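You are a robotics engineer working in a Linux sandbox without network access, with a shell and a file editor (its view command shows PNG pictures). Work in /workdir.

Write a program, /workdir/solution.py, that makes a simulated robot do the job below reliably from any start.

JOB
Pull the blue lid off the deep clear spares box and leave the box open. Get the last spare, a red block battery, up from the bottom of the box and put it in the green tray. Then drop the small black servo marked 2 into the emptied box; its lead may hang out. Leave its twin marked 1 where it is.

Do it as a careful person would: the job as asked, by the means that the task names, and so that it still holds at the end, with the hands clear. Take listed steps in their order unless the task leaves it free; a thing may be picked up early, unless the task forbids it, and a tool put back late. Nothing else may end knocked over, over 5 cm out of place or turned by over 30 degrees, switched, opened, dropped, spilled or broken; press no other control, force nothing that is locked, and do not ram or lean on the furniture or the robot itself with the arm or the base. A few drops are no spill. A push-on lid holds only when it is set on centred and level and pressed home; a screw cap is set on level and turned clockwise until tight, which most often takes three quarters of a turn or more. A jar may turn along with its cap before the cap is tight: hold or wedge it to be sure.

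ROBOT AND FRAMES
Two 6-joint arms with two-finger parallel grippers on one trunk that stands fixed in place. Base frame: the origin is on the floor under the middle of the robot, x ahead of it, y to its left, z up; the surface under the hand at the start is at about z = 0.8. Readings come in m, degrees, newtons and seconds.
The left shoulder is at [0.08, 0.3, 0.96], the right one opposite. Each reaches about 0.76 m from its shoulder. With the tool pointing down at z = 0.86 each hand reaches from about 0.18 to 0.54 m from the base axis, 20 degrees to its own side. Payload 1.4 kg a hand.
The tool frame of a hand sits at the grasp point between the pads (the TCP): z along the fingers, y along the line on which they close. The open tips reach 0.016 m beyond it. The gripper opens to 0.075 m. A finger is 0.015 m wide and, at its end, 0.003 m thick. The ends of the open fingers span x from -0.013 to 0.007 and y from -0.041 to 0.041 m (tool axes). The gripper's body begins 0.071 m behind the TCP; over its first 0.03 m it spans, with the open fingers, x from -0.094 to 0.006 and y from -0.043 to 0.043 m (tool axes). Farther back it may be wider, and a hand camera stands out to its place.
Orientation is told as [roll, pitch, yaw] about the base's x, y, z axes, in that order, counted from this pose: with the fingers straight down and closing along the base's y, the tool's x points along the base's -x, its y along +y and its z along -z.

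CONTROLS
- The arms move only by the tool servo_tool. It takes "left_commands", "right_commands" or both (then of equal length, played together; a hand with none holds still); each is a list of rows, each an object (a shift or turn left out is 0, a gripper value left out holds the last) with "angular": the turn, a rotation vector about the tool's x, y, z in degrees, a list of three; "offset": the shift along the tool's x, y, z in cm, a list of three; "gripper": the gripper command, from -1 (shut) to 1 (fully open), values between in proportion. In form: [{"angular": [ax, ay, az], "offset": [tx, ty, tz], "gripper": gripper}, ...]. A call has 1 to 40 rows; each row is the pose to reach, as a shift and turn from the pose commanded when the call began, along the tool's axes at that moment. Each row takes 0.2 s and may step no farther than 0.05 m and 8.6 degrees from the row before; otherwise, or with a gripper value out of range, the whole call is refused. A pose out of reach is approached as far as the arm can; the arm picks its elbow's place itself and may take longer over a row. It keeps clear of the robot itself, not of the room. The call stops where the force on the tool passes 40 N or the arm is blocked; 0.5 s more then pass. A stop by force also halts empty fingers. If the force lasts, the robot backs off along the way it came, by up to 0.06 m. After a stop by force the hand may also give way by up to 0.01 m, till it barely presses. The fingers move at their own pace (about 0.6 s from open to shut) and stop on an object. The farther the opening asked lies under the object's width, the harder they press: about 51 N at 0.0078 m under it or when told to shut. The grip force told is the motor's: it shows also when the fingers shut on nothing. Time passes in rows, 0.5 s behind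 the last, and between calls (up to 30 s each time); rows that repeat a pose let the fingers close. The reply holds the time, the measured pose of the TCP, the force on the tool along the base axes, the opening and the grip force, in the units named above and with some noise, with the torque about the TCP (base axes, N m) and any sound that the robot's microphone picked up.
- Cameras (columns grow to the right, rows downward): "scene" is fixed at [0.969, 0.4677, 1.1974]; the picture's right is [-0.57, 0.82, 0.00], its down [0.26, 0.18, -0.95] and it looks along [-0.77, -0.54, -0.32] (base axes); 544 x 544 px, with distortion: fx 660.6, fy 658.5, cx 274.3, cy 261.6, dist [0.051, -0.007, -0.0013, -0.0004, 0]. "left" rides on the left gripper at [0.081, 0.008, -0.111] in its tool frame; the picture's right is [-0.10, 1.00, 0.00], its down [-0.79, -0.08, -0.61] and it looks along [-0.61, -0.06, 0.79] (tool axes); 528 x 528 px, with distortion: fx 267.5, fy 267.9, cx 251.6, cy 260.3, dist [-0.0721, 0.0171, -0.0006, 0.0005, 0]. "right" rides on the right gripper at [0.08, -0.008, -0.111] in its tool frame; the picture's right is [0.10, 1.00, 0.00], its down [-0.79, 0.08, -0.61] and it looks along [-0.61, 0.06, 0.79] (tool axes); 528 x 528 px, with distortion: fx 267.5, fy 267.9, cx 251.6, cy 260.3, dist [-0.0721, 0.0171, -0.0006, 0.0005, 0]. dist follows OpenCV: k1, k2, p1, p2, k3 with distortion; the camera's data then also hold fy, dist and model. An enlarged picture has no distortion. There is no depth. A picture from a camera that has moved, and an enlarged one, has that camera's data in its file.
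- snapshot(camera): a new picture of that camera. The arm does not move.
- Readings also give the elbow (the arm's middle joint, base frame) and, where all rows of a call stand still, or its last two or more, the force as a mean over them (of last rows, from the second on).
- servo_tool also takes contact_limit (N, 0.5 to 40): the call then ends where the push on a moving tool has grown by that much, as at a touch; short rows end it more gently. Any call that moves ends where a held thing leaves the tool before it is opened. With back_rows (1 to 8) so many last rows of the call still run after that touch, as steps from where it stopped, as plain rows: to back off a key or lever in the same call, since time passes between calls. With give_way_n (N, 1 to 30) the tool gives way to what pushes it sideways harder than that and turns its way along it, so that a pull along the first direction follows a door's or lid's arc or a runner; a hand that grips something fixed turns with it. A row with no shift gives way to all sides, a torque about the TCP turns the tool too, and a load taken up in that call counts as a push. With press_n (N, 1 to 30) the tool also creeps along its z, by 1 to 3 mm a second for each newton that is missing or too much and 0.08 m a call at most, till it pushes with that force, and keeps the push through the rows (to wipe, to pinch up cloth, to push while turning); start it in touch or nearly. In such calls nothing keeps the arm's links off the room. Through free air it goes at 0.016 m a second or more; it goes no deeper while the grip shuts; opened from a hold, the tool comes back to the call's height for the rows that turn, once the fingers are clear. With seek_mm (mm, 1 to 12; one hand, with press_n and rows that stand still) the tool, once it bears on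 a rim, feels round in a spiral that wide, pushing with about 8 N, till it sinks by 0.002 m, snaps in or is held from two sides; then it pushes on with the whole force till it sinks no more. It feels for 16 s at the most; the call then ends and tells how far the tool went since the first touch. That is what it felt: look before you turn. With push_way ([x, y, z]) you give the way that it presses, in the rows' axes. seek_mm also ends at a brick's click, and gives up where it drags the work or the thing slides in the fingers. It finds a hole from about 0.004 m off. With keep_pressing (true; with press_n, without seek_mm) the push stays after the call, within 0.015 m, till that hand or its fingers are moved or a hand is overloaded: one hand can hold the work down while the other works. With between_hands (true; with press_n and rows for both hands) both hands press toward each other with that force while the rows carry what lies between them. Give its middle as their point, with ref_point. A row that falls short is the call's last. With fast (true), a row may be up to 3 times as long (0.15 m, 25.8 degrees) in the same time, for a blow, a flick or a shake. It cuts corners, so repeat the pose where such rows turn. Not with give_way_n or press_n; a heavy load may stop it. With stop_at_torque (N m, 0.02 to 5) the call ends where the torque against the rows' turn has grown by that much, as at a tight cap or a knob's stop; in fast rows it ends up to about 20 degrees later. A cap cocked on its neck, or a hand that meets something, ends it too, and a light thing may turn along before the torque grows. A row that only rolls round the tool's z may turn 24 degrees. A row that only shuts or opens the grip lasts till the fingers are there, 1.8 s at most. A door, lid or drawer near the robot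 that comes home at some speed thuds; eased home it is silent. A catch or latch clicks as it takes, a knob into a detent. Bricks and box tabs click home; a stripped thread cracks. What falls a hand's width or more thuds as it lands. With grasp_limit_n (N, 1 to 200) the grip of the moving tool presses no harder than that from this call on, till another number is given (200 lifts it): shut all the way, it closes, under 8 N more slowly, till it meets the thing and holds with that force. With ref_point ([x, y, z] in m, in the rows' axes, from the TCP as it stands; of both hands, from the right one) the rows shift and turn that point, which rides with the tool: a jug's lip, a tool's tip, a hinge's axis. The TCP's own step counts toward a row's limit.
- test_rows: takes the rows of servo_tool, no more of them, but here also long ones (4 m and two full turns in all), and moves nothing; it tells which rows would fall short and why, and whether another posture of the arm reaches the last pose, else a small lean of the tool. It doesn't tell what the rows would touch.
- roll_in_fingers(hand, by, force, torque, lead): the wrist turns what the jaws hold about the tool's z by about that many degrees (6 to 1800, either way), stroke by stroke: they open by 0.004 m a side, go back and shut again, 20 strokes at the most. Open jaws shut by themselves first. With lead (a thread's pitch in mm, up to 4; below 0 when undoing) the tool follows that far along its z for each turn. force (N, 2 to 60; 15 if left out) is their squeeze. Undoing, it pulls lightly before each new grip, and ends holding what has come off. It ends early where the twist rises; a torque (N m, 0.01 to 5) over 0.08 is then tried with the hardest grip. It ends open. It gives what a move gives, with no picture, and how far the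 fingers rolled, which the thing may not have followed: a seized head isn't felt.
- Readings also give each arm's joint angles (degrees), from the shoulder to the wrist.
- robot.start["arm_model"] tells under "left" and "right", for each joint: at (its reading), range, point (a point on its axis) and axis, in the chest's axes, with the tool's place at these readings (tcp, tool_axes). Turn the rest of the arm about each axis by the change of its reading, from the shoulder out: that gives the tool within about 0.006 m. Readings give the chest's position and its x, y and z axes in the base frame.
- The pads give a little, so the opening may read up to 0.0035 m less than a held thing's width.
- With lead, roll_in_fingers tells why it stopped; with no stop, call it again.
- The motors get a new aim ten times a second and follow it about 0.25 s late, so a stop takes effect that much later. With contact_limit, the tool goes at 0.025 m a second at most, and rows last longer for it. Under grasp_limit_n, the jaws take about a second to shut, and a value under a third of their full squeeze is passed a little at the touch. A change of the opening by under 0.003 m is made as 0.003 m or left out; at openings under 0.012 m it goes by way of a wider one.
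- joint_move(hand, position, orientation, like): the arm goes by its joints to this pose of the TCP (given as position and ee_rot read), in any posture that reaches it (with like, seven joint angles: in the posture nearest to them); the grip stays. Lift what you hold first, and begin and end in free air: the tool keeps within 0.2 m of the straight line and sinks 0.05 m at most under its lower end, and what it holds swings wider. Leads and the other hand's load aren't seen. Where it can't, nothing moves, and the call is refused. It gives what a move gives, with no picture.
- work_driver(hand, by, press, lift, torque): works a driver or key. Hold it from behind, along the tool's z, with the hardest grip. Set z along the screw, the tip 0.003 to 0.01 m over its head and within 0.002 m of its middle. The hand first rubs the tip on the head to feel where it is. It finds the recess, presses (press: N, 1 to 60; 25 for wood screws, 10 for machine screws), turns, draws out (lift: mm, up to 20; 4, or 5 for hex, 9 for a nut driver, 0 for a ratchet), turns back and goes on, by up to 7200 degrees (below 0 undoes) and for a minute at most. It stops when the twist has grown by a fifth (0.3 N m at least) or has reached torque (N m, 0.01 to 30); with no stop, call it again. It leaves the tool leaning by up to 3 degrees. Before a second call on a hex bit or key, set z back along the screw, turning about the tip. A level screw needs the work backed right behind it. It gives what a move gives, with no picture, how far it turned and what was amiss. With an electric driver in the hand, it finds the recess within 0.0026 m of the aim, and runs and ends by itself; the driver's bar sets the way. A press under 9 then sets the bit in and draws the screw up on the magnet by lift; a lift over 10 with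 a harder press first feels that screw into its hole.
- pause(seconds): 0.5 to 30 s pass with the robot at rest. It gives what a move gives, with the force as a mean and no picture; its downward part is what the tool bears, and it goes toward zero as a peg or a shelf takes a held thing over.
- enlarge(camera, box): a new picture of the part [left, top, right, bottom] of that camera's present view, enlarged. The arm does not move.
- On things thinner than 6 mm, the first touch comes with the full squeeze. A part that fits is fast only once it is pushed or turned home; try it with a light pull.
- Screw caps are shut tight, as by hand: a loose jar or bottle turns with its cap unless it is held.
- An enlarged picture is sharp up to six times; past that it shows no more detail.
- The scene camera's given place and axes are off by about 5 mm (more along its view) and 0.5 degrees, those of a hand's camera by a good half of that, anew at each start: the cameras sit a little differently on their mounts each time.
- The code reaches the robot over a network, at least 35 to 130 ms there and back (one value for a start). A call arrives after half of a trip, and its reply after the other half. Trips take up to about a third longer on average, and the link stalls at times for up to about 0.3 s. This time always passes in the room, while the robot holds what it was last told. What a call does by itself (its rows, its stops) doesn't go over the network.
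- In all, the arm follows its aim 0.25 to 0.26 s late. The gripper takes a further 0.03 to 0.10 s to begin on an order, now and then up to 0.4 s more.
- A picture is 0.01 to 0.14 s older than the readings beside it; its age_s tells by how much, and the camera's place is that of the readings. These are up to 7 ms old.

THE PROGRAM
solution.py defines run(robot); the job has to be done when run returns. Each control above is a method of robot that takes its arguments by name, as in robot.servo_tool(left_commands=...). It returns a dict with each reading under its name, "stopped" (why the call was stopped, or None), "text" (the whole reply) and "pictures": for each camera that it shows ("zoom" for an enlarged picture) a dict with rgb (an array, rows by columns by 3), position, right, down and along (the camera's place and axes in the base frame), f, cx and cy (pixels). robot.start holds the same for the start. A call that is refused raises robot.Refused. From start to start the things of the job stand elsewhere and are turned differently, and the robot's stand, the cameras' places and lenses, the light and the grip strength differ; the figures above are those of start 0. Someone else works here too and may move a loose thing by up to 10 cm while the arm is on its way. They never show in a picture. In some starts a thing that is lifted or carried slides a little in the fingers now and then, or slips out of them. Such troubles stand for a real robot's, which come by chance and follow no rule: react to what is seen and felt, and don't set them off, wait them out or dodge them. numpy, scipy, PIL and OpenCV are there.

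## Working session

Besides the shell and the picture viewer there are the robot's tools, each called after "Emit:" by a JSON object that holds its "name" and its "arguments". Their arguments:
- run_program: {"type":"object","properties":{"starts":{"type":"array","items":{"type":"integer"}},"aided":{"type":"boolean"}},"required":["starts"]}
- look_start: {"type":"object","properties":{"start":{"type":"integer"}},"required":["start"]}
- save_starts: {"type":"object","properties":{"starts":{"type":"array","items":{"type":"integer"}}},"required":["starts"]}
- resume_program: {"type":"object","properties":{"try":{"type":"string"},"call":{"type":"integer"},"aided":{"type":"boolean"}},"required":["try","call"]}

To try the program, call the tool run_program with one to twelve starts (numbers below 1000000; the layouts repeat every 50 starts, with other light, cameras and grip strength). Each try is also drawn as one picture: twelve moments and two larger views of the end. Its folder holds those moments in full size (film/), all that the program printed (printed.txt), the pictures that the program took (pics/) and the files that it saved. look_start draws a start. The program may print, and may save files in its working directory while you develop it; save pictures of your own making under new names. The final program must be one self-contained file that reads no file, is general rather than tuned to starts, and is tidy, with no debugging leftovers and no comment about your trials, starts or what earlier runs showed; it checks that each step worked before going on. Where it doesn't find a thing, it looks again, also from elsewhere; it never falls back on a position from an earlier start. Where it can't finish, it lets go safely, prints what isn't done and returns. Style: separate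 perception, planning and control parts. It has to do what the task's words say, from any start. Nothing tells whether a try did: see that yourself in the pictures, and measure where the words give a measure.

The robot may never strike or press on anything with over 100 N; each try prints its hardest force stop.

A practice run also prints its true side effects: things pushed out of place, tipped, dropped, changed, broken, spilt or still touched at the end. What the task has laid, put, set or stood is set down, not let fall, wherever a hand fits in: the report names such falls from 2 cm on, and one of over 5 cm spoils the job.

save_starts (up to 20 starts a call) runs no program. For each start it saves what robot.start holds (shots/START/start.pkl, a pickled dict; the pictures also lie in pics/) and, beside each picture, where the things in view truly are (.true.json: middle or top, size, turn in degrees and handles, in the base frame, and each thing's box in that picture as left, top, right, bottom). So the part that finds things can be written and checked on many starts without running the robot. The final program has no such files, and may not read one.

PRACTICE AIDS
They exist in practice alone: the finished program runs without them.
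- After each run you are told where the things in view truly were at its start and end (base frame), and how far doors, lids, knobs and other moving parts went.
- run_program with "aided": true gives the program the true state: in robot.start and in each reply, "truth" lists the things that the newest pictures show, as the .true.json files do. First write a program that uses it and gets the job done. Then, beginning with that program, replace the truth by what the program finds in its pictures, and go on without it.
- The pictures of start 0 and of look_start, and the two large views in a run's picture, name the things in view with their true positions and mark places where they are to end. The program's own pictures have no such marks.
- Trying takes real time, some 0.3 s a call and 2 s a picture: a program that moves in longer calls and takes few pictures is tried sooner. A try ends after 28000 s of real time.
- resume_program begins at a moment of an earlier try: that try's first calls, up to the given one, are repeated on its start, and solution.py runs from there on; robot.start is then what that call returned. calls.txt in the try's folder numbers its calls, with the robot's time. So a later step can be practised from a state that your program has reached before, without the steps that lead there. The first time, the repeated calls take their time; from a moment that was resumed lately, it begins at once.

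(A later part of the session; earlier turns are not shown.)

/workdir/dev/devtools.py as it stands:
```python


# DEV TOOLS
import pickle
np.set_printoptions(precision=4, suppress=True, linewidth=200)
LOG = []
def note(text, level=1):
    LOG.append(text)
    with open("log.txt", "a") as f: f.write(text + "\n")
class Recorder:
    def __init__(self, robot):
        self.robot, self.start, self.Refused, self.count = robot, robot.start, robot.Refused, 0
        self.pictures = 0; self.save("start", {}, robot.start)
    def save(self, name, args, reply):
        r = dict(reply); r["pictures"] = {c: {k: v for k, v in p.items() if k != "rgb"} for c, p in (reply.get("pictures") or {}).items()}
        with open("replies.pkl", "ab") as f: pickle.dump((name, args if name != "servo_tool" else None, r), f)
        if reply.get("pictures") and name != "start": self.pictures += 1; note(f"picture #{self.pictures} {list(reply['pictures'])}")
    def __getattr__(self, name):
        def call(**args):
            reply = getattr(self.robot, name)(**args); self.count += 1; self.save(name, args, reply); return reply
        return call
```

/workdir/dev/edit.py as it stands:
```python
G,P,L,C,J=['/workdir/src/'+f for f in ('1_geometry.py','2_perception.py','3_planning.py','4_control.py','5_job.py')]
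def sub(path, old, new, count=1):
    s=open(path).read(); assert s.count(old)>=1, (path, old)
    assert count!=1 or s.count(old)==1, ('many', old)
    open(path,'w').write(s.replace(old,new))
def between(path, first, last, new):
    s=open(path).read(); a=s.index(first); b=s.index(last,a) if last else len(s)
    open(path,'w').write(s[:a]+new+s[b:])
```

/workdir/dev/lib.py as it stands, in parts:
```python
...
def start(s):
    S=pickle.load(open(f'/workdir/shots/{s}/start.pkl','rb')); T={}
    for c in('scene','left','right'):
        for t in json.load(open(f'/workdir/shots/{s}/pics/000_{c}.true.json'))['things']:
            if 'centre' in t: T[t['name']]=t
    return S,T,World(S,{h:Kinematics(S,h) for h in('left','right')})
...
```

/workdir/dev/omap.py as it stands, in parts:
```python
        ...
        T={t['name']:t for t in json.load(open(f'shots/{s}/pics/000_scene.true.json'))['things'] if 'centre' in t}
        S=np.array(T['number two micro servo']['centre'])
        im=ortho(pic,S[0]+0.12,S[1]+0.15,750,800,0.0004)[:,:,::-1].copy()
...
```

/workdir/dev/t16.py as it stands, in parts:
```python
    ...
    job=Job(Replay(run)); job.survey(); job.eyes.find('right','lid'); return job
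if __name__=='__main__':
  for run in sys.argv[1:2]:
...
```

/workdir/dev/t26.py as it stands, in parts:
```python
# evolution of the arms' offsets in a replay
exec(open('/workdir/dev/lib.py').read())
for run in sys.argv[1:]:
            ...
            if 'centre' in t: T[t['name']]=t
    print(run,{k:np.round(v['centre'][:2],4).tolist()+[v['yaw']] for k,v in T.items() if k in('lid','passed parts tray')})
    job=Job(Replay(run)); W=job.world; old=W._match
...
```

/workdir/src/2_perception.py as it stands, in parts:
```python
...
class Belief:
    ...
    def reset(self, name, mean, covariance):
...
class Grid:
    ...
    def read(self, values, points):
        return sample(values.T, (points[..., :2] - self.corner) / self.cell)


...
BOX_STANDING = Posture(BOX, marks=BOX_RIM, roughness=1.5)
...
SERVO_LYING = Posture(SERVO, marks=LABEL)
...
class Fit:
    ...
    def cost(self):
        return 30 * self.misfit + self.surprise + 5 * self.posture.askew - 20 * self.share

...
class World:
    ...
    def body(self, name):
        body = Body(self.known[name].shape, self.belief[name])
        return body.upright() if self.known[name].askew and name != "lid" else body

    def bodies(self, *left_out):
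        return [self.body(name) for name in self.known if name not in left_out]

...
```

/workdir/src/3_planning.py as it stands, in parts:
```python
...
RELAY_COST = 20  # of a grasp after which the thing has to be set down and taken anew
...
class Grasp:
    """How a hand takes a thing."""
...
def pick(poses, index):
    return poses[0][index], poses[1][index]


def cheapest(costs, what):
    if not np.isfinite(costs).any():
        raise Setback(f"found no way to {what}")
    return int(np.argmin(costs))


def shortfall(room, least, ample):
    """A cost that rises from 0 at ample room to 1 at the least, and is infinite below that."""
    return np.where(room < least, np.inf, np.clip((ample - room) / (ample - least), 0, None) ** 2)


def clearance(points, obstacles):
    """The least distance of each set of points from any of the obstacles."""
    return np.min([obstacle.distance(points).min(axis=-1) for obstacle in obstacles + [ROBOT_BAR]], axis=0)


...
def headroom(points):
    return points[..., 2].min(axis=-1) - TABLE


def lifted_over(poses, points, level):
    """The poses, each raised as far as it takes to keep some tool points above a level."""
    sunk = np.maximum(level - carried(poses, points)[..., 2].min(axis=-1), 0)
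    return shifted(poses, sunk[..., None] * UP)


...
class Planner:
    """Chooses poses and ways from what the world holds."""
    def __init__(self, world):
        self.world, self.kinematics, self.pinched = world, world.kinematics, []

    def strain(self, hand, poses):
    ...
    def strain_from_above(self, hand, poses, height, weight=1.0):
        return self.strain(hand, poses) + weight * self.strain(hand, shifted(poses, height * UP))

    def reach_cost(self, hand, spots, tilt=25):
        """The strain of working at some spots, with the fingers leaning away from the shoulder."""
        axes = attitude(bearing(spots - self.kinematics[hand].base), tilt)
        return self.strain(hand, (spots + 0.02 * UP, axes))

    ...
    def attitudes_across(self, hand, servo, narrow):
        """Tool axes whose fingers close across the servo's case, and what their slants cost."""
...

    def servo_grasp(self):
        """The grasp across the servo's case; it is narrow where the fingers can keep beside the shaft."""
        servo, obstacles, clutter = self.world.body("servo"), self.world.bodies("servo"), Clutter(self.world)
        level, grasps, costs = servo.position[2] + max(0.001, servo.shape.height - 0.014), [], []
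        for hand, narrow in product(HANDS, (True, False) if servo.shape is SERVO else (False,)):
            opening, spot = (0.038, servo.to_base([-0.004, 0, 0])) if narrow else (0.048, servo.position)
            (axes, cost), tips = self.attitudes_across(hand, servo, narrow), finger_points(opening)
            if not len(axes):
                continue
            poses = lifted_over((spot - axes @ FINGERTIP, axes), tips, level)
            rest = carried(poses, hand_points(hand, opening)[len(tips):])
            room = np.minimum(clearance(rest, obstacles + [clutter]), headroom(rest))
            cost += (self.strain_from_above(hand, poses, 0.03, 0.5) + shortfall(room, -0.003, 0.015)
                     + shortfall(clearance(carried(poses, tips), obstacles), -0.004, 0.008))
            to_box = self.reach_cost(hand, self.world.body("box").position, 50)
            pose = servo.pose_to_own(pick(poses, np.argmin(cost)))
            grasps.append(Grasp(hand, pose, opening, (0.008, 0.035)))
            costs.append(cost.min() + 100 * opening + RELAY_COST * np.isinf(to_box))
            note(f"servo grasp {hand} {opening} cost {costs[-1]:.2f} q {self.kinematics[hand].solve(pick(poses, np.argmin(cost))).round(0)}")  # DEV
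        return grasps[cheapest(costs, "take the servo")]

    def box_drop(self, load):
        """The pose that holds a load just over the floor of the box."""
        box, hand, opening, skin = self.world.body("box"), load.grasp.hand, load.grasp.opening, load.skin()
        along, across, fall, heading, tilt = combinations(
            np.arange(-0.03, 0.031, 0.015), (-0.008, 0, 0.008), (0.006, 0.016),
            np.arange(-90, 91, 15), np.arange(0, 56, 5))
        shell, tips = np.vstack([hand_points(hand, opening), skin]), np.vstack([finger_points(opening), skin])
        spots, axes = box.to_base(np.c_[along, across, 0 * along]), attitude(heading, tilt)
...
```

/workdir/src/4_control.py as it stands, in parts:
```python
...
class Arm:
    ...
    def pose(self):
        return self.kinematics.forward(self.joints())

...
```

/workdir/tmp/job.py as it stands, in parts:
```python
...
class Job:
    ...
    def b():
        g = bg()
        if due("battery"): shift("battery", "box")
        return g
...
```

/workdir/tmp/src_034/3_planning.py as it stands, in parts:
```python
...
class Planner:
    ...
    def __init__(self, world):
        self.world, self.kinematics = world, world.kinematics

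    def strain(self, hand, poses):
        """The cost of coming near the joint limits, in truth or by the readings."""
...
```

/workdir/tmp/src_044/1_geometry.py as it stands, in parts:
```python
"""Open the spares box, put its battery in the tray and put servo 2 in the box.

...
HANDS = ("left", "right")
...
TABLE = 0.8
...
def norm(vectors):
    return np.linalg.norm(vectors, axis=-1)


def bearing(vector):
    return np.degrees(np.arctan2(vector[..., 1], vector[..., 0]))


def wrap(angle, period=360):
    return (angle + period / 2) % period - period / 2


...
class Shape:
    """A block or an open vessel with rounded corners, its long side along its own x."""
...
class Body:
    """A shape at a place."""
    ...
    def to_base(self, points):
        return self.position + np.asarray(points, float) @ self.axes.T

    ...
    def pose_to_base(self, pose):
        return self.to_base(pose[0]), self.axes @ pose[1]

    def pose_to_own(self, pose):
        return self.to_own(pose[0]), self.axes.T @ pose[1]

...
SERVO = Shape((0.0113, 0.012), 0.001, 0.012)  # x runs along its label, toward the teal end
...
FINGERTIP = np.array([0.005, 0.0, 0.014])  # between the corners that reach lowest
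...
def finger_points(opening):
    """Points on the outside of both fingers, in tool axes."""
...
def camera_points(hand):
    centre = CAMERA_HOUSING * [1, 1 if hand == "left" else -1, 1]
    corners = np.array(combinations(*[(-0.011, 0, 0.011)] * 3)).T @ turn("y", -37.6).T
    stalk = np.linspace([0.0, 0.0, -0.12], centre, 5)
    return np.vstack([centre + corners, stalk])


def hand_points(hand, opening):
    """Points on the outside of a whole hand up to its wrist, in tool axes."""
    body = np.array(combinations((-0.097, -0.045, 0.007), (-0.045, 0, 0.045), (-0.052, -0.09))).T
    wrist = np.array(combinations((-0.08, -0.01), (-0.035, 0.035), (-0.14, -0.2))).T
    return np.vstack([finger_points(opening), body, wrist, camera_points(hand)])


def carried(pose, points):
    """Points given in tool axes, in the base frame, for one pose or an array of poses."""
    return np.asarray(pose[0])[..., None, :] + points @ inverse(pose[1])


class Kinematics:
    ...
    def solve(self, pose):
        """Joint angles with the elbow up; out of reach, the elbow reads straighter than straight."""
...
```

View /workdir/runs/045_start2004/film/09_231s.png

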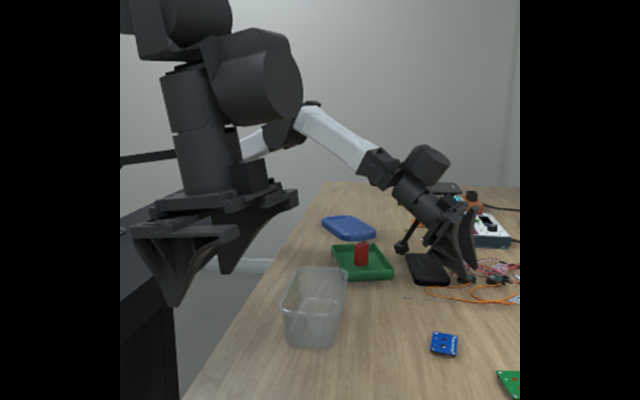

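```bash
cd /workdir && ls dev; cat > dev/t27.py <<'EOF'
# servo grasp options with true places
import sys
exec(open('/workdir/dev/lib.py').read())
class TrueClutter:
    HEIGHT=0.016
    def __init__(s,world): s.b=world.true_bodies
    def beside(s,p): return np.min([b.beside(p) for b in s.b],axis=0)
    def distance(s,p): return np.maximum(s.beside(p),p[...,2]-TABLE-s.HEIGHT)
Clutter=TrueClutter
src=open('/workdir/src/3_planning.py').read()
def setup(s):
    S,T,W=start(s)
    for h in HANDS: W.belief.reset(h,np.zeros(6),np.eye(6)*0.4**2)
    def put(name,post,t,yaw=None):
        W.known[name]=post; W.belief.reset(name,[*t['centre'][:2],post.base,t['yaw'] if yaw is None else yaw,0,0],np.eye(6)*1e-6)
    if 'number two micro servo' not in T: return None
    put('tray',W.POSTURES['tray'][0],T['passed parts tray']); put('box',BOX_STANDING,T['lid']); put('servo',SERVO_LYING,T['number two micro servo'])
    W.true_bodies=[]; W.names=[]
    for k,t in T.items():
        if 'size' in t and k not in('lid','block battery','number two micro servo','spares box'):
            sz=t['size']; h=2*(t['centre'][2]-TABLE); dims=list(sz)
            j=int(np.argmin(np.abs(np.array(dims)-h))); 
            if j!=2: dims[j],dims[2]=dims[2],dims[j]
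            W.true_bodies.append(Body(Shape((dims[0]/2,dims[1]/2),0.001,dims[2]),[*t['centre'][:2],TABLE,t['yaw'],0,0])); W.names.append(k)
    return S,T,W
if __name__=='__main__':
  for s in range(50):
    r=setup(s)
    if r is None: print(s,'no servo'); continue
    S,T,W=r; P=Planner(W); g=P.servo_grasp(); pose=W.body('servo').pose_to_base(g.pose)
    cam=carried(pose,camera_points(g.hand)); d=[b.distance(cam).min() for b in W.true_bodies]
    q=W.kinematics[g.hand].solve(pose)
    print(s,g.hand,g.opening,np.round(T['number two micro servo']['centre'][:2],3),'tilt %.0f'%np.degrees(np.arccos(-pose[1][2,2])),'q',q.round(0),'cam z %.3f'%(cam[:,2].min()-TABLE),'nearest %.3f'%min(d),W.names[int(np.argmin(d))])
  print(W.kinematics['left'].limits,W.kinematics['left'].straight_elbow)
EOF
python3 dev/t27.py
```

```text
base.py
col.py
col2.py
core.py
devtools.py
e1.py
e10.py
e11.py
e12.py
e13.py
e2.py
e3.py
e4.py
e5.py
e6.py
e7.py
e8.py
e9.py
edit.py
j1.py
j2.py
j3.py
j4.py
j5.py
j6.py
lag.py
lib.py
mont.py
omap.py
ov.py
p1.py
p2.py
p20.py
p21.py
p22.py
p23.py
p24.py
p3.py
p4.py
p5.py
p6.py
p7.py
p8.py
p9.py
pics.py
pull.py
regress.py
sil.py
sum.sh
t1.py
t10.py
t11.py
t12.py
t13.py
t14.py
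t15.py
t16.py
t17.py
t18.py
t19.py
t2.py
t20.py
t21.py
t22.py
t23.py
t24.py
t25.py
t26.py
t3.py
t4.py
t5.py
t6.py
t7.py
t8.py
t9.py
0 left 0.038 [0.635 0.048] tilt 38 q [ 22.  65.  48.  30.  82. -13.] cam z 0.048 nearest 0.034 power bank
1 left 0.038 [ 0.685 -0.002] tilt 54 q [25. 70. 47.  9. 86. -5.] cam z 0.007 nearest 0.005 power bank
2 left 0.038 [0.735 0.048] tilt 58 q [ 19.  77.  35.  10.  82. -15.] cam z -0.002 nearest -0.001 power bank
3 left 0.038 [0.635 0.048] tilt 38 q [ 22.  65.  48.  31.  82. -13.] cam z 0.048 nearest 0.034 power bank
4 left 0.038 [ 0.685 -0.002] tilt 54 q [25. 70. 47.  9. 86. -5.] cam z 0.007 nearest 0.005 power bank
5 left 0.038 [ 0.685 -0.002] tilt 54 q [25. 70. 47.  9. 86. -5.] cam z 0.007 nearest 0.005 power bank
6 left 0.038 [0.635 0.048] tilt 40 q [ 21.  63.  51.  27.  78. -12.] cam z 0.042 nearest 0.028 power bank
7 left 0.038 [0.635 0.048] tilt 40 q [ 21.  63.  51.  27.  78. -12.] cam z 0.042 nearest 0.028 power bank
8 left 0.038 [0.735 0.098] tilt 56 q [ 14.  73.  42.  10.  78. -14.] cam z 0.002 nearest 0.003 power bank
9 left 0.038 [0.635 0.048] tilt 38 q [ 22.  65.  48.  30.  82. -13.] cam z 0.048 nearest 0.034 power bank
10 left 0.038 [0.735 0.048] tilt 58 q [ 19.  77.  35.  10.  82. -15.] cam z -0.002 nearest -0.001 power bank
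11 left 0.038 [0.685 0.098] tilt 46 q [ 15.  68.  46.  23.  73. -19.] cam z 0.028 nearest 0.013 passed parts tray
12 left 0.038 [0.635 0.048] tilt 40 q [ 21.  63.  51.  27.  78. -12.] cam z 0.042 nearest 0.028 power bank
13 left 0.038 [0.685 0.098] tilt 46 q [ 15.  67.  46.  23.  73. -19.] cam z 0.028 nearest 0.014 power bank
14 left 0.038 [0.685 0.048] tilt 48 q [ 20.  69.  44.  20.  80. -15.] cam z 0.024 nearest 0.011 power bank
15 left 0.038 [0.635 0.098] tilt 36 q [ 17.  63.  51.  33.  77. -17.] cam z 0.052 nearest 0.038 power bank
16 left 0.038 [ 0.685 -0.002] tilt 54 q [ 25.  70.  47.  10.  83. -11.] cam z 0.008 nearest 0.001 power bank
17 left 0.038 [0.685 0.098] tilt 46 q [ 15.  68.  46.  23.  73. -19.] cam z 0.028 nearest 0.014 power bank
18 left 0.038 [0.685 0.048] tilt 48 q [ 20.  69.  44.  20.  80. -15.] cam z 0.024 nearest 0.011 power bank
19 left 0.038 [0.735 0.098] tilt 56 q [ 14.  73.  42.  10.  78. -14.] cam z 0.002 nearest 0.003 passed parts tray
20 left 0.038 [0.685 0.048] tilt 48 q [ 20.  69.  44.  20.  80. -15.] cam z 0.024 nearest 0.011 power bank
21 left 0.038 [0.685 0.048] tilt 48 q [ 20.  69.  44.  20.  80. -15.] cam z 0.024 nearest 0.011 power bank
22 left 0.038 [0.735 0.048] tilt 58 q [ 19.  77.  35.  10.  82. -15.] cam z -0.002 nearest -0.001 power bank
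23 left 0.038 [0.685 0.048] tilt 48 q [ 20.  69.  44.  20.  80. -15.] cam z 0.024 nearest 0.010 passed parts tray
24 left 0.038 [0.685 0.148] tilt 44 q [ 10.  66.  48.  26.  71. -23.] cam z 0.033 nearest 0.019 power bank
25 left 0.038 [ 0.685 -0.002] tilt 54 q [25. 70. 47.  9. 86. -5.] cam z 0.007 nearest 0.005 power bank
26 left 0.038 [ 0.685 -0.002] tilt 54 q [25. 70. 47.  9. 86. -5.] cam z 0.007 nearest 0.005 power bank
27 left 0.038 [0.685 0.048] tilt 48 q [ 20.  69.  44.  20.  80. -15.] cam z 0.024 nearest 0.011 power bank
28 left 0.038 [ 0.635 -0.002] tilt 44 q [26. 65. 49. 22. 80. -8.] cam z 0.032 nearest 0.018 power bank
29 left 0.038 [0.635 0.048] tilt 38 q [ 22.  65.  48.  30.  82. -13.] cam z 0.048 nearest 0.034 power bank
30 left 0.038 [0.685 0.048] tilt 48 q [ 20.  69.  44.  20.  80. -15.] cam z 0.024 nearest 0.011 power bank
31 left 0.038 [0.685 0.098] tilt 46 q [ 15.  67.  46.  23.  73. -19.] cam z 0.028 nearest 0.014 power bank
32 left 0.038 [0.685 0.048] tilt 48 q [ 20.  69.  44.  20.  80. -15.] cam z 0.024 nearest 0.011 power bank
33 left 0.038 [ 0.635 -0.002] tilt 44 q [26. 65. 49. 22. 80. -8.] cam z 0.032 nearest 0.018 power bank
34 left 0.038 [0.685 0.148] tilt 44 q [ 10.  66.  47.  26.  71. -23.] cam z 0.033 nearest 0.019 power bank
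35 left 0.038 [0.635 0.098] tilt 36 q [ 17.  63.  50.  33.  77. -17.] cam z 0.052 nearest 0.038 power bank
36 left 0.038 [0.635 0.098] tilt 36 q [ 17.  63.  51.  33.  77. -17.] cam z 0.052 nearest 0.038 power bank
37 left 0.038 [0.685 0.048] tilt 48 q [ 20.  69.  44.  20.  80. -15.] cam z 0.024 nearest 0.011 power bank
38 left 0.038 [0.735 0.048] tilt 58 q [ 19.  77.  35.  10.  82. -15.] cam z -0.002 nearest -0.001 power bank
39 left 0.038 [ 0.685 -0.002] tilt 54 q [25. 70. 47.  9. 86. -5.] cam z 0.007 nearest 0.005 power bank
40 left 0.038 [0.735 0.048] tilt 58 q [ 19.  77.  35.  10.  82. -15.] cam z -0.002 nearest -0.001 power bank
41 left 0.038 [0.685 0.048] tilt 48 q [ 20.  69.  44.  20.  80. -15.] cam z 0.024 nearest 0.011 power bank
42 left 0.038 [0.635 0.048] tilt 38 q [ 22.  65.  48.  30.  82. -13.] cam z 0.048 nearest 0.034 power bank
43 left 0.038 [0.685 0.048] tilt 48 q [ 20.  69.  44.  20.  80. -15.] cam z 0.024 nearest 0.011 power bank
44 left 0.038 [0.635 0.048] tilt 40 q [ 21.  63.  51.  27.  78. -12.] cam z 0.042 nearest 0.028 power bank
45 left 0.038 [0.735 0.048] tilt 58 q [ 19.  77.  35.  10.  82. -15.] cam z -0.002 nearest -0.001 power bank
46 left 0.038 [0.735 0.098] tilt 56 q [ 15.  73.  42.  10.  78. -14.] cam z 0.002 nearest 0.003 power bank
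47 left 0.038 [0.735 0.098] tilt 56 q [ 15.  73.  42.  10.  78. -14.] cam z 0.002 nearest 0.003 power bank
48 left 0.038 [0.685 0.098] tilt 46 q [ 15.  67.  46.  23.  73. -19.] cam z 0.028 nearest 0.014 power bank
49 left 0.038 [0.685 0.048] tilt 48 q [ 20.  69.  44.  20.  80. -15.] cam z 0.024 nearest 0.011 power bank
[[-148.  173.]
 [ -88.  118.]
 [   2.  175.]
 [ -88.   88.]
 [   2.  178.]
 [-118.  118.]] 13.770142879821549
```

```bash
cd /workdir && cat > dev/t28.py <<'EOF'
# trade-off between the camera's room and the elbow's bend at the servo
code=open('/workdir/dev/t27.py').read().split("if __name__")[0]; exec(code)
for s in map(int,sys.argv[1:]):
    S,T,W=setup(s); P=Planner(W); servo=W.body('servo'); hand='left'
    print(s,np.round(T['number two micro servo']['centre'][:2],3),T['number two micro servo']['yaw'],'bank',T['power bank']['centre'][:2],T['power bank']['yaw'],'tray',T['passed parts tray']['centre'][:2])
    axes,c0=P.attitudes_across(hand,servo,True); tips=finger_points(0.038); spot=servo.to_base([-0.004,0,0])
    poses=lifted_over((spot-axes@FINGERTIP,axes),tips,TABLE+0.001)
    rest=carried(poses,hand_points(hand,0.038)[len(tips):]); cl=Clutter(W)
    room=np.minimum(clearance(rest,W.bodies('servo')+[cl]),headroom(rest)); st=P.strain_from_above(hand,poses,0.03,0.5)
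    q=W.kinematics[hand].solve(poses); tilt=np.degrees(np.arccos(-axes[:,2,2]))
    true=np.min([b.distance(rest).min(-1) for b in W.true_bodies+[W.body('tray')]],axis=0)
    for t in range(42,64,2):
        m=(np.abs(tilt-t)<0.5); cost=np.where(m,c0+st+shortfall(room,-0.003,0.015),np.inf); k=np.argmin(cost)
        if not np.isfinite(cost[k]): continue
        closing=axes[k][:,1]
        print(f'  tilt {t} total {cost[k]:.2f} att {c0[k]:.2f} strain {st[k]:.2f} room {room[k]:.4f} true {true[k]:.4f} head {headroom(rest[k]):.4f} beside {cl.beside(rest[k][rest[k][:,2]<TABLE+0.02]).min(initial=1):.3f} q {q[k].round(0)} skew {wrap(bearing(closing)-servo.yaw-90,180):.0f} slope {np.degrees(np.arcsin(closing[2])):.0f}')
EOF
python3 dev/t28.py 4 16 2 10 8 19 14
```

```text
4 [ 0.685 -0.002] -39.0 bank [0.611, 0.037] -84.0 tray [0.485, 0.043]
  tilt 50 total 1.92 att 0.99 strain 0.67 room 0.0059 true 0.0086 head 0.0204 beside 1.000 q [ 26.  75.  34.  21.  87. -13.] skew 3 slope 8
  tilt 52 total 1.56 att 1.04 strain 0.21 room 0.0052 true 0.0052 head 0.0124 beside 0.005 q [25. 72. 41. 15. 86. -5.] skew 8 slope 2
  tilt 54 total 1.43 att 1.11 strain 0.03 room 0.0053 true 0.0053 head 0.0067 beside 0.005 q [25. 70. 47.  9. 86. -5.] skew 8 slope 2
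  tilt 56 total 1.62 att 0.91 strain 0.01 room -0.0002 true -0.0002 head 0.0003 beside -0.000 q [23. 70. 49.  6. 78. -6.] skew 2 slope -2
  tilt 58 total 2.24 att 1.32 strain 0.00 room -0.0023 true -0.0023 head -0.0017 beside -0.002 q [ 26.  66.  57.  -1.  86. -12.] skew 4 slope 8
  tilt 60 total 3.04 att 2.07 strain 0.00 room -0.0028 true -0.0028 head -0.0026 beside -0.003 q [ 26.  65.  61.  -6.  87. -20.] skew -0 slope 16
16 [ 0.685 -0.002] -39.0 bank [0.611, 0.037] -84.0 tray [0.461, 0.08]
  tilt 50 total 2.03 att 0.96 strain 0.73 room 0.0044 true 0.0055 head 0.0204 beside 1.000 q [ 25.  75.  33.  22.  83. -16.] skew -1 slope 8
  tilt 52 total 1.74 att 0.86 strain 0.23 room 0.0005 true 0.0010 head 0.0137 beside 0.001 q [ 25.  72.  40.  16.  83. -12.] skew 2 slope 5
  tilt 54 total 1.60 att 0.93 strain 0.04 room 0.0007 true 0.0007 head 0.0081 beside 0.001 q [ 25.  70.  47.  10.  83. -11.] skew 2 slope 5
  tilt 56 total 1.63 att 0.91 strain 0.01 room -0.0002 true -0.0002 head 0.0003 beside -0.000 q [23. 70. 49.  6. 78. -6.] skew 2 slope -2
  tilt 58 total 2.24 att 1.32 strain 0.00 room -0.0023 true -0.0023 head -0.0017 beside -0.002 q [ 26.  66.  57.  -1.  86. -12.] skew 4 slope 8
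  tilt 60 total 3.04 att 2.07 strain 0.00 room -0.0028 true -0.0028 head -0.0026 beside -0.003 q [ 26.  65.  61.  -6.  87. -20.] skew -0 slope 16
2 [0.735 0.048] -39.0 bank [0.661, 0.087] -84.0 tray [0.405, 0.061]
  tilt 56 total 3.87 att 2.34 strain 0.99 room 0.0018 true 0.0025 head 0.0118 beside -0.001 q [ 21.  79.  30.  16.  87. -24.] skew 2 slope 18
  tilt 58 total 2.76 att 1.37 strain 0.52 room -0.0017 true -0.0005 head -0.0017 beside -0.001 q [ 19.  77.  35.  10.  82. -15.] skew 5 slope 8
  tilt 60 total 3.14 att 2.08 strain 0.11 room -0.0026 true -0.0017 head -0.0026 beside -0.002 q [ 20.  74.  43.   4.  83. -22.] skew 1 slope 16
10 [0.735 0.048] -39.0 bank [0.661, 0.087] -84.0 tray [0.423, 0.121]
  tilt 56 total 3.88 att 2.34 strain 1.00 room 0.0018 true 0.0025 head 0.0118 beside -0.001 q [ 21.  79.  30.  16.  87. -24.] skew 2 slope 18
  tilt 58 total 2.77 att 1.37 strain 0.53 room -0.0017 true -0.0005 head -0.0017 beside -0.001 q [ 19.  77.  35.  10.  82. -15.] skew 5 slope 8
  tilt 60 total 3.14 att 2.08 strain 0.11 room -0.0026 true -0.0017 head -0.0026 beside -0.002 q [ 20.  74.  43.   4.  83. -22.] skew 1 slope 16
8 [0.735 0.098] -39.0 bank [0.661, 0.137] -84.0 tray [0.486, 0.127]
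  tilt 52 total 2.76 att 1.43 strain 1.05 room 0.0055 true 0.0078 head 0.0173 beside 0.009 q [ 16.  77.  30.  21.  83. -19.] skew 6 slope 11
  tilt 54 total 2.00 att 1.43 strain 0.42 room 0.0081 true 0.0103 head 0.0081 beside 0.010 q [ 15.  75.  37.  15.  83. -11.] skew 11 slope 5
  tilt 56 total 1.86 att 1.20 strain 0.16 room 0.0022 true 0.0033 head 0.0022 beside 0.003 q [ 14.  73.  42.  10.  78. -14.] skew 7 slope 5
  tilt 58 total 2.16 att 1.26 strain 0.04 room -0.0017 true -0.0012 head -0.0017 beside -0.001 q [ 14.  71.  46.   6.  74. -20.] skew 1 slope 8
  tilt 60 total 3.03 att 2.08 strain 0.00 room -0.0026 true -0.0020 head -0.0026 beside -0.002 q [ 15.  68.  54.  -2.  78. -25.] skew 1 slope 16
19 [0.735 0.098] -39.0 bank [0.661, 0.137] -84.0 tray [0.533, 0.184]
  tilt 52 total 2.73 att 1.43 strain 1.02 room 0.0055 true 0.0056 head 0.0173 beside 0.006 q [ 16.  77.  30.  21.  83. -19.] skew 6 slope 11
  tilt 54 total 2.09 att 1.12 strain 0.54 room 0.0032 true 0.0032 head 0.0081 beside 0.003 q [ 15.  76.  35.  16.  79. -14.] skew 7 slope 5
  tilt 56 total 1.86 att 1.20 strain 0.16 room 0.0022 true 0.0030 head 0.0022 beside 0.003 q [ 14.  73.  42.  10.  78. -14.] skew 7 slope 5
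  tilt 58 total 2.16 att 1.26 strain 0.04 room -0.0017 true -0.0012 head -0.0017 beside -0.001 q [ 14.  71.  46.   6.  74. -20.] skew 1 slope 8
  tilt 60 total 3.03 att 2.08 strain 0.00 room -0.0026 true -0.0021 head -0.0026 beside -0.002 q [ 15.  68.  54.  -2.  78. -25.] skew 1 slope 16
14 [0.685 0.048] -39.0 bank [0.611, 0.087] -84.0 tray [0.449, 0.2]
  tilt 44 total 2.45 att 1.59 strain 0.86 room 0.0252 true 0.0275 head 0.0412 beside 1.000 q [ 23.  74.  32.  30.  88. -24.] skew -3 slope 15
  tilt 46 total 1.19 att 0.78 strain 0.41 room 0.0132 true 0.0165 head 0.0289 beside 1.000 q [ 21.  72.  38.  25.  84. -12.] skew 5 slope 4
  tilt 48 total 1.01 att 0.73 strain 0.12 room 0.0079 true 0.0107 head 0.0239 beside 1.000 q [ 20.  69.  44.  20.  80. -15.] skew 1 slope 4
  tilt 50 total 1.20 att 0.79 strain 0.01 room 0.0037 true 0.0057 head 0.0188 beside 0.000 q [ 20.  67.  49.  14.  79. -15.] skew 1 slope 5
  tilt 52 total 1.35 att 1.03 strain 0.00 room 0.0048 true 0.0048 head 0.0124 beside 0.005 q [20. 65. 55.  8. 82. -8.] skew 8 slope 2
  tilt 54 total 1.40 att 1.10 strain 0.00 room 0.0050 true 0.0050 head 0.0067 beside 0.005 q [20. 64. 59.  3. 82. -8.] skew 8 slope 2
  tilt 56 total 1.59 att 0.90 strain 0.00 room 0.0001 true 0.0001 head 0.0003 beside 0.000 q [18. 64. 60.  2. 74. -9.] skew 2 slope -2
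  tilt 58 total 2.20 att 1.31 strain 0.00 room -0.0020 true -0.0020 head -0.0017 beside -0.002 q [ 21.  61.  67.  -6.  82. -15.] skew 4 slope 8
  tilt 60 total 3.02 att 2.07 strain 0.00 room -0.0026 true -0.0025 head -0.0026 beside -0.002 q [ 21.  60.  71. -11.  83. -22.] skew -0 slope 16
```

```bash
cd /workdir && cat > dev/t29.py <<'EOF'
code=open('/workdir/dev/t27.py').read().split("if __name__")[0]; exec(code)
for s in map(int,sys.argv[1:]):
    S,T,W=setup(s); P=Planner(W); servo=W.body('servo'); hand='left'
    print(s,np.round(T['number two micro servo']['centre'][:2],3))
    axes,c0=P.attitudes_across(hand,servo,True); tips=finger_points(0.038); spot=servo.to_base([-0.004,0,0])
    poses=lifted_over((spot-axes@FINGERTIP,axes),tips,TABLE+0.001)
    rest=carried(poses,hand_points(hand,0.038)[len(tips):]); cl=Clutter(W)
    st=P.strain_from_above(hand,poses,0.03,0.5)
    q=W.kinematics[hand].solve(poses); tilt=np.degrees(np.arccos(-axes[:,2,2]))
    true=np.min([b.distance(rest).min(-1) for b in W.true_bodies+[W.body('tray')]],axis=0)
    for w,an in ((1,1),(2,0.5),(3,0.5),(3,1)):
        d=np.maximum(an*cl.beside(rest),rest[...,2]-TABLE-cl.HEIGHT).min(-1)
        room=np.minimum(np.minimum(clearance(rest,W.bodies('servo')),d),headroom(rest))
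        cost=c0+st+w*shortfall(room,-0.003,0.015); k=np.argmin(cost)
        closing=axes[k][:,1]
        print(f'  w{w} an{an} tilt {tilt[k]:.0f} total {cost[k]:.2f} att {c0[k]:.2f} strain {st[k]:.2f} true {true[k]:.4f} head {headroom(rest[k]):.4f} beside {cl.beside(rest[k][rest[k][:,2]<TABLE+0.016]).min(initial=1):.3f} q {q[k].round(0)} skew {wrap(bearing(closing)-servo.yaw-90,180):.0f} slope {np.degrees(np.arcsin(closing[2])):.0f}')
EOF
python3 dev/t29.py 4 16 2 8 19 14 11 28 0
```

```text
4 [ 0.685 -0.002]
  w1 an1 tilt 54 total 1.43 att 1.11 strain 0.03 true 0.0053 head 0.0067 beside 0.005 q [25. 70. 47.  9. 86. -5.] skew 8 slope 2
  w2 an0.5 tilt 54 total 2.08 att 1.11 strain 0.03 true 0.0053 head 0.0067 beside 0.005 q [25. 70. 47.  9. 86. -5.] skew 8 slope 2
  w3 an0.5 tilt 50 total 2.49 att 1.56 strain 0.54 true 0.0109 head 0.0245 beside 1.000 q [ 26.  74.  35.  21.  87. -20.] skew -3 slope 14
  w3 an1 tilt 54 total 2.01 att 1.11 strain 0.03 true 0.0053 head 0.0067 beside 0.005 q [25. 70. 47.  9. 86. -5.] skew 8 slope 2
16 [ 0.685 -0.002]
  w1 an1 tilt 54 total 1.60 att 0.93 strain 0.04 true 0.0007 head 0.0081 beside 0.001 q [ 25.  70.  47.  10.  83. -11.] skew 2 slope 5
  w2 an0.5 tilt 54 total 2.29 att 0.93 strain 0.04 true 0.0007 head 0.0081 beside 0.001 q [ 25.  70.  47.  10.  83. -11.] skew 2 slope 5
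  w3 an0.5 tilt 50 total 2.49 att 1.56 strain 0.54 true 0.0075 head 0.0245 beside 1.000 q [ 26.  74.  35.  21.  87. -20.] skew -3 slope 14
  w3 an1 tilt 54 total 2.46 att 1.82 strain 0.19 true 0.0086 head 0.0099 beside 0.009 q [ 23.  72.  41.  15.  71. -24.] skew -13 slope 8
2 [0.735 0.048]
  w1 an1 tilt 58 total 2.76 att 1.37 strain 0.52 true -0.0005 head -0.0017 beside -0.001 q [ 19.  77.  35.  10.  82. -15.] skew 5 slope 8
  w2 an0.5 tilt 58 total 3.50 att 1.78 strain 0.43 true 0.0029 head 0.0005 beside 0.003 q [ 21.  76.  36.   9.  87. -16.] skew 7 slope 12
  w3 an0.5 tilt 58 total 4.04 att 2.30 strain 0.44 true 0.0063 head 0.0032 beside 0.006 q [ 22.  76.  36.  10.  91. -17.] skew 9 slope 15
  w3 an1 tilt 58 total 4.04 att 2.30 strain 0.44 true 0.0063 head 0.0032 beside 0.006 q [ 22.  76.  36.  10.  91. -17.] skew 9 slope 15
8 [0.735 0.098]
  w1 an1 tilt 56 total 1.86 att 1.20 strain 0.16 true 0.0033 head 0.0022 beside 0.003 q [ 14.  73.  42.  10.  78. -14.] skew 7 slope 5
  w2 an0.5 tilt 54 total 2.45 att 1.43 strain 0.42 true 0.0103 head 0.0081 beside 0.010 q [ 15.  75.  37.  15.  83. -11.] skew 11 slope 5
  w3 an0.5 tilt 54 total 2.69 att 1.89 strain 0.36 true 0.0169 head 0.0081 beside 0.017 q [16. 74. 38. 14. 86. -9.] skew 15 slope 5
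  w3 an1 tilt 54 total 2.29 att 1.43 strain 0.42 true 0.0103 head 0.0081 beside 0.010 q [ 15.  75.  37.  15.  83. -11.] skew 11 slope 5
19 [0.735 0.098]
  w1 an1 tilt 56 total 1.86 att 1.20 strain 0.16 true 0.0030 head 0.0022 beside 0.003 q [ 14.  73.  42.  10.  78. -14.] skew 7 slope 5
  w2 an0.5 tilt 56 total 2.46 att 1.20 strain 0.16 true 0.0030 head 0.0022 beside 0.003 q [ 14.  73.  42.  10.  78. -14.] skew 7 slope 5
  w3 an0.5 tilt 56 total 3.01 att 1.20 strain 0.16 true 0.0030 head 0.0022 beside 0.003 q [ 14.  73.  42.  10.  78. -14.] skew 7 slope 5
  w3 an1 tilt 56 total 2.86 att 1.20 strain 0.16 true 0.0030 head 0.0022 beside 0.003 q [ 14.  73.  42.  10.  78. -14.] skew 7 slope 5
14 [0.685 0.048]
  w1 an1 tilt 48 total 1.01 att 0.73 strain 0.12 true 0.0107 head 0.0239 beside 1.000 q [ 20.  69.  44.  20.  80. -15.] skew 1 slope 4
  w2 an0.5 tilt 48 total 1.17 att 0.73 strain 0.12 true 0.0107 head 0.0239 beside 1.000 q [ 20.  69.  44.  20.  80. -15.] skew 1 slope 4
  w3 an0.5 tilt 46 total 1.20 att 0.84 strain 0.36 true 0.0179 head 0.0304 beside 1.000 q [ 21.  71.  38.  25.  84. -16.] skew 2 slope 7
  w3 an1 tilt 48 total 1.20 att 0.91 strain 0.07 true 0.0131 head 0.0254 beside 1.000 q [ 21.  68.  45.  18.  84. -16.] skew 2 slope 7
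11 [0.685 0.098]
  w1 an1 tilt 46 total 0.69 att 0.60 strain 0.06 true 0.0128 head 0.0277 beside 1.000 q [ 15.  68.  46.  23.  73. -19.] skew -0 slope 1
  w2 an0.5 tilt 46 total 0.73 att 0.60 strain 0.06 true 0.0128 head 0.0277 beside 1.000 q [ 15.  68.  46.  23.  73. -19.] skew -0 slope 1
  w3 an0.5 tilt 46 total 0.75 att 0.67 strain 0.01 true 0.0120 head 0.0289 beside 1.000 q [ 16.  66.  49.  20.  77. -19.] skew 1 slope 4
  w3 an1 tilt 46 total 0.75 att 0.67 strain 0.01 true 0.0120 head 0.0289 beside 1.000 q [ 16.  66.  49.  20.  77. -19.] skew 1 slope 4
28 [ 0.635 -0.002]
  w1 an1 tilt 44 total 0.56 att 0.55 strain 0.01 true 0.0183 head 0.0323 beside 1.000 q [26. 65. 49. 22. 80. -8.] skew 1 slope -1
  w2 an0.5 tilt 44 total 0.56 att 0.55 strain 0.01 true 0.0183 head 0.0323 beside 1.000 q [26. 65. 49. 22. 80. -8.] skew 1 slope -1
  w3 an0.5 tilt 44 total 0.56 att 0.55 strain 0.01 true 0.0183 head 0.0323 beside 1.000 q [26. 65. 49. 22. 80. -8.] skew 1 slope -1
  w3 an1 tilt 44 total 0.56 att 0.55 strain 0.01 true 0.0183 head 0.0323 beside 1.000 q [26. 65. 49. 22. 80. -8.] skew 1 slope -1
0 [0.635 0.048]
  w1 an1 tilt 38 total 0.46 att 0.42 strain 0.04 true 0.0338 head 0.0475 beside 1.000 q [ 22.  65.  48.  30.  82. -13.] skew 2 slope 1
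  w2 an0.5 tilt 38 total 0.46 att 0.42 strain 0.04 true 0.0338 head 0.0475 beside 1.000 q [ 22.  65.  48.  30.  82. -13.] skew 2 slope 1
  w3 an0.5 tilt 38 total 0.46 att 0.42 strain 0.04 true 0.0338 head 0.0475 beside 1.000 q [ 22.  65.  48.  30.  82. -13.] skew 2 slope 1
  w3 an1 tilt 38 total 0.46 att 0.42 strain 0.04 true 0.0338 head 0.0475 beside 1.000 q [ 22.  65.  48.  30.  82. -13.] skew 2 slope 1
```

```bash
cd /workdir && rm -rf tmp/src_045 && cp -r src tmp/src_045 && python3 - <<'EOF'
exec(open('dev/edit.py').read())
sub(L,'''        self.world, self.kinematics, self.pinched = world, world.kinematics, []
''','''        self.world, self.kinematics = world, world.kinematics
        self.pinched, self.camera_spots = [], []  # of earlier tries at the loose lid and at the servo
''')
between(L,'    def servo_grasp(self):','        return grasps[cheapest(costs, "take the servo")]','''    def servo_grasp(self):
        """The grasp across the servo's case; it is narrow where the fingers can keep beside the shaft.

        At full stretch the camera comes down among other things, so each try puts it somewhere else.
        """
        servo, obstacles, clutter = self.world.body("servo"), self.world.bodies("servo"), Clutter(self.world)
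        level, options, costs = servo.position[2] + max(0.001, servo.shape.height - 0.014), [], []
        for hand, narrow in product(HANDS, (True, False) if servo.shape is SERVO else (False,)):
            opening, spot = (0.038, servo.to_base([-0.004, 0, 0])) if narrow else (0.048, servo.position)
            (axes, cost), tips = self.attitudes_across(hand, servo, narrow), finger_points(opening)
            if not len(axes):
                continue
            poses = lifted_over((spot - axes @ FINGERTIP, axes), tips, level)
            rest = carried(poses, hand_points(hand, opening)[len(tips):])
            room = np.minimum(clearance(rest, obstacles + [clutter]), headroom(rest))
            cameras = carried(poses, camera_points(hand)).mean(axis=1)
            cost += (self.strain_from_above(hand, poses, 0.03, 0.5) + shortfall(room, -0.003, 0.015)
                     + shortfall(clearance(carried(poses, tips), obstacles), -0.004, 0.008)
                     + 0.7 * sum(norm(cameras - tried) < 0.012 for tried in self.camera_spots))
            to_box, best = self.reach_cost(hand, self.world.body("box").position, 50), np.argmin(cost)
            options.append((Grasp(hand, servo.pose_to_own(pick(poses, best)), opening, (0.008, 0.035)),
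                            cameras[best]))
            costs.append(cost[best] + 100 * opening + RELAY_COST * np.isinf(to_box))
            note(f"servo grasp {hand} {opening} cost {costs[-1]:.2f} q {self.kinematics[hand].solve(pick(poses, np.argmin(cost))).round(0)}")  # DEV
        grasp, camera = options[cheapest(costs, "take the servo")]
        self.camera_spots.append(camera)
        return grasp
''')
EOF
cat dev/edit.py; sed -n '/def servo_grasp/,/def box_drop/p' src/3_planning.py | tail -12
cat > dev/t30.py <<'EOF'
code=open('/workdir/dev/t27.py').read().split("if __name__")[0]; exec(code)
for s in map(int,sys.argv[1:]):
    S,T,W=setup(s); P=Planner(W); servo=W.body('servo'); print(s)
    for k in range(5):
        g=P.servo_grasp(); pose=servo.pose_to_base(g.pose); cam=carried(pose,camera_points(g.hand)); closing=pose[1][:,1]
        print('  ',g.hand,g.opening,'tilt %.0f'%np.degrees(np.arccos(-pose[1][2,2])),W.kinematics[g.hand].solve(pose).round(0),'cam',P.camera_spots[-1].round(3),'low %.3f'%(cam[:,2].min()-TABLE),'true %.3f'%min(b.distance(cam).min() for b in W.true_bodies+[W.body('tray')]),f'skew {wrap(bearing(closing)-servo.yaw-90,180):.0f} slope {np.degrees(np.arcsin(closing[2])):.0f}')
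EOF
python3 dev/t30.py 4 2 19 0
```

```text
G,P,L,C,J=['/workdir/src/'+f for f in ('1_geometry.py','2_perception.py','3_planning.py','4_control.py','5_job.py')]
def sub(path, old, new, count=1):
    s=open(path).read(); assert s.count(old)>=1, (path, old)
    assert count!=1 or s.count(old)==1, ('many', old)
    open(path,'w').write(s.replace(old,new))
def between(path, first, last, new):
    s=open(path).read(); a=s.index(first); b=s.index(last,a) if last else len(s)
    open(path,'w').write(s[:a]+new+s[b:])
                     + 0.7 * sum(norm(cameras - tried) < 0.012 for tried in self.camera_spots))
            to_box, best = self.reach_cost(hand, self.world.body("box").position, 50), np.argmin(cost)
            options.append((Grasp(hand, servo.pose_to_own(pick(poses, best)), opening, (0.008, 0.035)),
                            cameras[best]))
            costs.append(cost[best] + 100 * opening + RELAY_COST * np.isinf(to_box))
            note(f"servo grasp {hand} {opening} cost {costs[-1]:.2f} q {self.kinematics[hand].solve(pick(poses, np.argmin(cost))).round(0)}")  # DEV
        grasp, camera = options[cheapest(costs, "take the servo")]
        self.camera_spots.append(camera)
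        return grasp
        return grasps[cheapest(costs, "take the servo")]

    def box_drop(self, load):
4
   left 0.038 tilt 54 [25. 70. 47.  9. 86. -5.] cam [0.553 0.086 0.824] low 0.007 true 0.005 skew 8 slope 2
   left 0.038 tilt 54 [ 25.  70.  47.  10.  83. -11.] cam [0.563 0.098 0.826] low 0.008 true 0.001 skew 2 slope 5
   left 0.038 tilt 56 [22. 71. 47.  8. 74. -9.] cam [0.57  0.107 0.818] low 0.000 true -0.001 skew -2 slope -2
   left 0.038 tilt 52 [ 27.  72.  42.  15.  91. -13.] cam [0.557 0.089 0.835] low 0.017 true 0.008 skew 4 slope 11
   left 0.038 tilt 56 [ 22.  72.  44.  10.  70. -16.] cam [0.581 0.118 0.818] low 0.001 true 0.002 skew -8 slope 2
2
   left 0.038 tilt 58 [ 19.  77.  35.  10.  82. -15.] cam [0.606 0.142 0.817] low -0.002 true -0.001 skew 5 slope 8
   left 0.038 tilt 58 [ 19.  77.  34.  11.  79. -21.] cam [0.616 0.154 0.82 ] low 0.001 true -0.002 skew -1 slope 12
   left 0.038 tilt 58 [ 22.  76.  36.  10.  91. -17.] cam [0.6   0.132 0.823] low 0.003 true 0.006 skew 9 slope 15
   left 0.038 tilt 60 [ 18.  75.  40.   6.  74. -27.] cam [0.627 0.165 0.817] low -0.003 true 0.000 skew -7 slope 16
   left 0.038 tilt 58 [ 19.  77.  35.  10.  82. -15.] cam [0.606 0.142 0.817] low -0.002 true -0.001 skew 5 slope 8
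19
   left 0.038 tilt 56 [ 14.  73.  42.  10.  78. -14.] cam [0.604 0.188 0.82 ] low 0.002 true 0.003 skew 7 slope 5
   left 0.038 tilt 58 [ 14.  71.  46.   6.  74. -20.] cam [0.613 0.201 0.817] low -0.002 true -0.001 skew 1 slope 8
   left 0.038 tilt 56 [ 13.  75.  38.  14.  71. -24.] cam [0.621 0.208 0.823] low 0.004 true -0.001 skew -3 slope 8
   left 0.038 tilt 54 [ 15.  74.  38.  15.  79. -22.] cam [0.611 0.196 0.83 ] low 0.012 true 0.002 skew 2 slope 11
   left 0.038 tilt 56 [ 14.  73.  42.  10.  78. -14.] cam [0.604 0.188 0.82 ] low 0.002 true 0.003 skew 7 slope 5
0
   left 0.038 tilt 38 [ 22.  65.  48.  30.  82. -13.] cam [0.522 0.142 0.865] low 0.048 true 0.034 skew 2 slope 1
   left 0.038 tilt 42 [ 21.  61.  57.  22.  78. -12.] cam [0.522 0.148 0.855] low 0.037 true 0.023 skew 1 slope -1
   left 0.038 tilt 38 [ 21.  67.  43.  34.  76. -16.] cam [0.532 0.153 0.865] low 0.047 true 0.033 skew -3 slope -1
   left 0.038 tilt 42 [22. 60. 59. 19. 84. -9.] cam [0.512 0.136 0.855] low 0.038 true 0.024 skew 6 slope 1
   left 0.038 tilt 38 [24. 64. 49. 29. 87. -9.] cam [0.513 0.13  0.867] low 0.049 true 0.036 skew 7 slope 4
```

```bash
cd /workdir && cp tmp/src_045/3_planning.py src/3_planning.py && python3 - <<'EOF'
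exec(open('dev/edit.py').read())
sub(L,'''        self.world, self.kinematics, self.pinched = world, world.kinematics, []
''','''        self.world, self.kinematics = world, world.kinematics
        self.pinched, self.servo_tries = [], 0
''')
sub(L,'''        """The grasp across the servo's case; it is narrow where the fingers can keep beside the shaft."""
''','''        """The grasp across the servo's case; it is narrow where the fingers can keep beside the shaft.

        At full stretch the camera comes down among other things; each new try leaves it more room.
        """
        self.servo_tries += 1
''')
sub(L,'''            cost += (self.strain_from_above(hand, poses, 0.03, 0.5) + shortfall(room, -0.003, 0.015)
''','''            cost += (self.strain_from_above(hand, poses, 0.03, 0.5)
                     + self.servo_tries ** 2 * shortfall(room, -0.003, 0.015)
''')
EOF
sed -i 's/,.cam.,P.camera_spots\[-1\].round(3)//' dev/t30.py; python3 dev/t30.py 4 16 2 8 19 14 0
```

```text
4
   left 0.038 tilt 54 [25. 70. 47.  9. 86. -5.] low 0.007 true 0.005 skew 8 slope 2
   left 0.038 tilt 54 [25. 70. 47.  9. 86. -5.] low 0.007 true 0.005 skew 8 slope 2
   left 0.038 tilt 50 [ 28.  75.  33.  22.  95. -18.] low 0.027 true 0.017 skew 3 slope 17
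   left 0.038 tilt 50 [ 28.  75.  33.  22.  95. -18.] low 0.027 true 0.017 skew 3 slope 17
   left 0.038 tilt 50 [ 28.  74.  36.  20.  92. -25.] low 0.030 true 0.016 skew -4 slope 20
16
   left 0.038 tilt 54 [ 25.  70.  47.  10.  83. -11.] low 0.008 true 0.001 skew 2 slope 5
   left 0.038 tilt 54 [ 23.  72.  41.  15.  71. -24.] low 0.010 true 0.009 skew -13 slope 8
   left 0.038 tilt 50 [ 27.  73.  36.  20.  88. -24.] low 0.027 true 0.012 skew -5 slope 17
   left 0.038 tilt 50 [ 28.  74.  36.  20.  92. -25.] low 0.030 true 0.012 skew -4 slope 20
   left 0.038 tilt 50 [ 28.  74.  36.  20.  92. -25.] low 0.030 true 0.012 skew -4 slope 20
2
   left 0.038 tilt 58 [ 19.  77.  35.  10.  82. -15.] low -0.002 true -0.001 skew 5 slope 8
   left 0.038 tilt 58 [ 22.  76.  36.  10.  91. -17.] low 0.003 true 0.006 skew 9 slope 15
   left 0.038 tilt 58 [ 23.  77.  34.  11.  96. -19.] low 0.006 true 0.010 skew 10 slope 19
   left 0.038 tilt 58 [ 23.  77.  34.  11.  96. -19.] low 0.006 true 0.010 skew 10 slope 19
   left 0.038 tilt 58 [ 23.  77.  34.  11.  96. -19.] low 0.006 true 0.010 skew 10 slope 19
8
   left 0.038 tilt 56 [ 14.  73.  42.  10.  78. -14.] low 0.002 true 0.003 skew 7 slope 5
   left 0.038 tilt 54 [ 15.  75.  37.  15.  83. -11.] low 0.008 true 0.010 skew 11 slope 5
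   left 0.038 tilt 54 [ 18.  74.  39.  14.  91. -17.] low 0.015 true 0.014 skew 12 slope 14
   left 0.038 tilt 54 [ 18.  74.  39.  14.  91. -17.] low 0.015 true 0.014 skew 12 slope 14
   left 0.038 tilt 54 [ 18.  74.  39.  14.  91. -17.] low 0.015 true 0.014 skew 12 slope 14
19
   left 0.038 tilt 56 [ 14.  73.  42.  10.  78. -14.] low 0.002 true 0.003 skew 7 slope 5
   left 0.038 tilt 52 [ 17.  76.  33.  19.  84. -27.] low 0.022 true 0.011 skew 0 slope 17
   left 0.038 tilt 52 [ 17.  76.  33.  19.  84. -27.] low 0.022 true 0.011 skew 0 slope 17
   left 0.038 tilt 54 [ 13.  77.  32.  21.  68. -39.] low 0.017 true 0.011 skew -15 slope 18
   left 0.038 tilt 56 [ 12.  76.  35.  18.  64. -41.] low 0.012 true 0.016 skew -18 slope 18
14
   left 0.038 tilt 48 [ 20.  69.  44.  20.  80. -15.] low 0.024 true 0.011 skew 1 slope 4
   left 0.038 tilt 46 [ 21.  71.  38.  25.  84. -16.] low 0.030 true 0.018 skew 2 slope 7
   left 0.038 tilt 46 [ 21.  71.  38.  25.  84. -16.] low 0.030 true 0.018 skew 2 slope 7
   left 0.038 tilt 46 [ 21.  71.  38.  25.  84. -16.] low 0.030 true 0.018 skew 2 slope 7
   left 0.038 tilt 46 [ 21.  71.  38.  25.  84. -16.] low 0.030 true 0.018 skew 2 slope 7
0
   left 0.038 tilt 38 [ 22.  65.  48.  30.  82. -13.] low 0.048 true 0.034 skew 2 slope 1
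   left 0.038 tilt 38 [ 22.  65.  48.  30.  82. -13.] low 0.048 true 0.034 skew 2 slope 1
   left 0.038 tilt 38 [ 22.  65.  48.  30.  82. -13.] low 0.048 true 0.034 skew 2 slope 1
   left 0.038 tilt 38 [ 22.  65.  48.  30.  82. -13.] low 0.048 true 0.034 skew 2 slope 1
   left 0.038 tilt 38 [ 22.  65.  48.  30.  82. -13.] low 0.048 true 0.034 skew 2 slope 1
```

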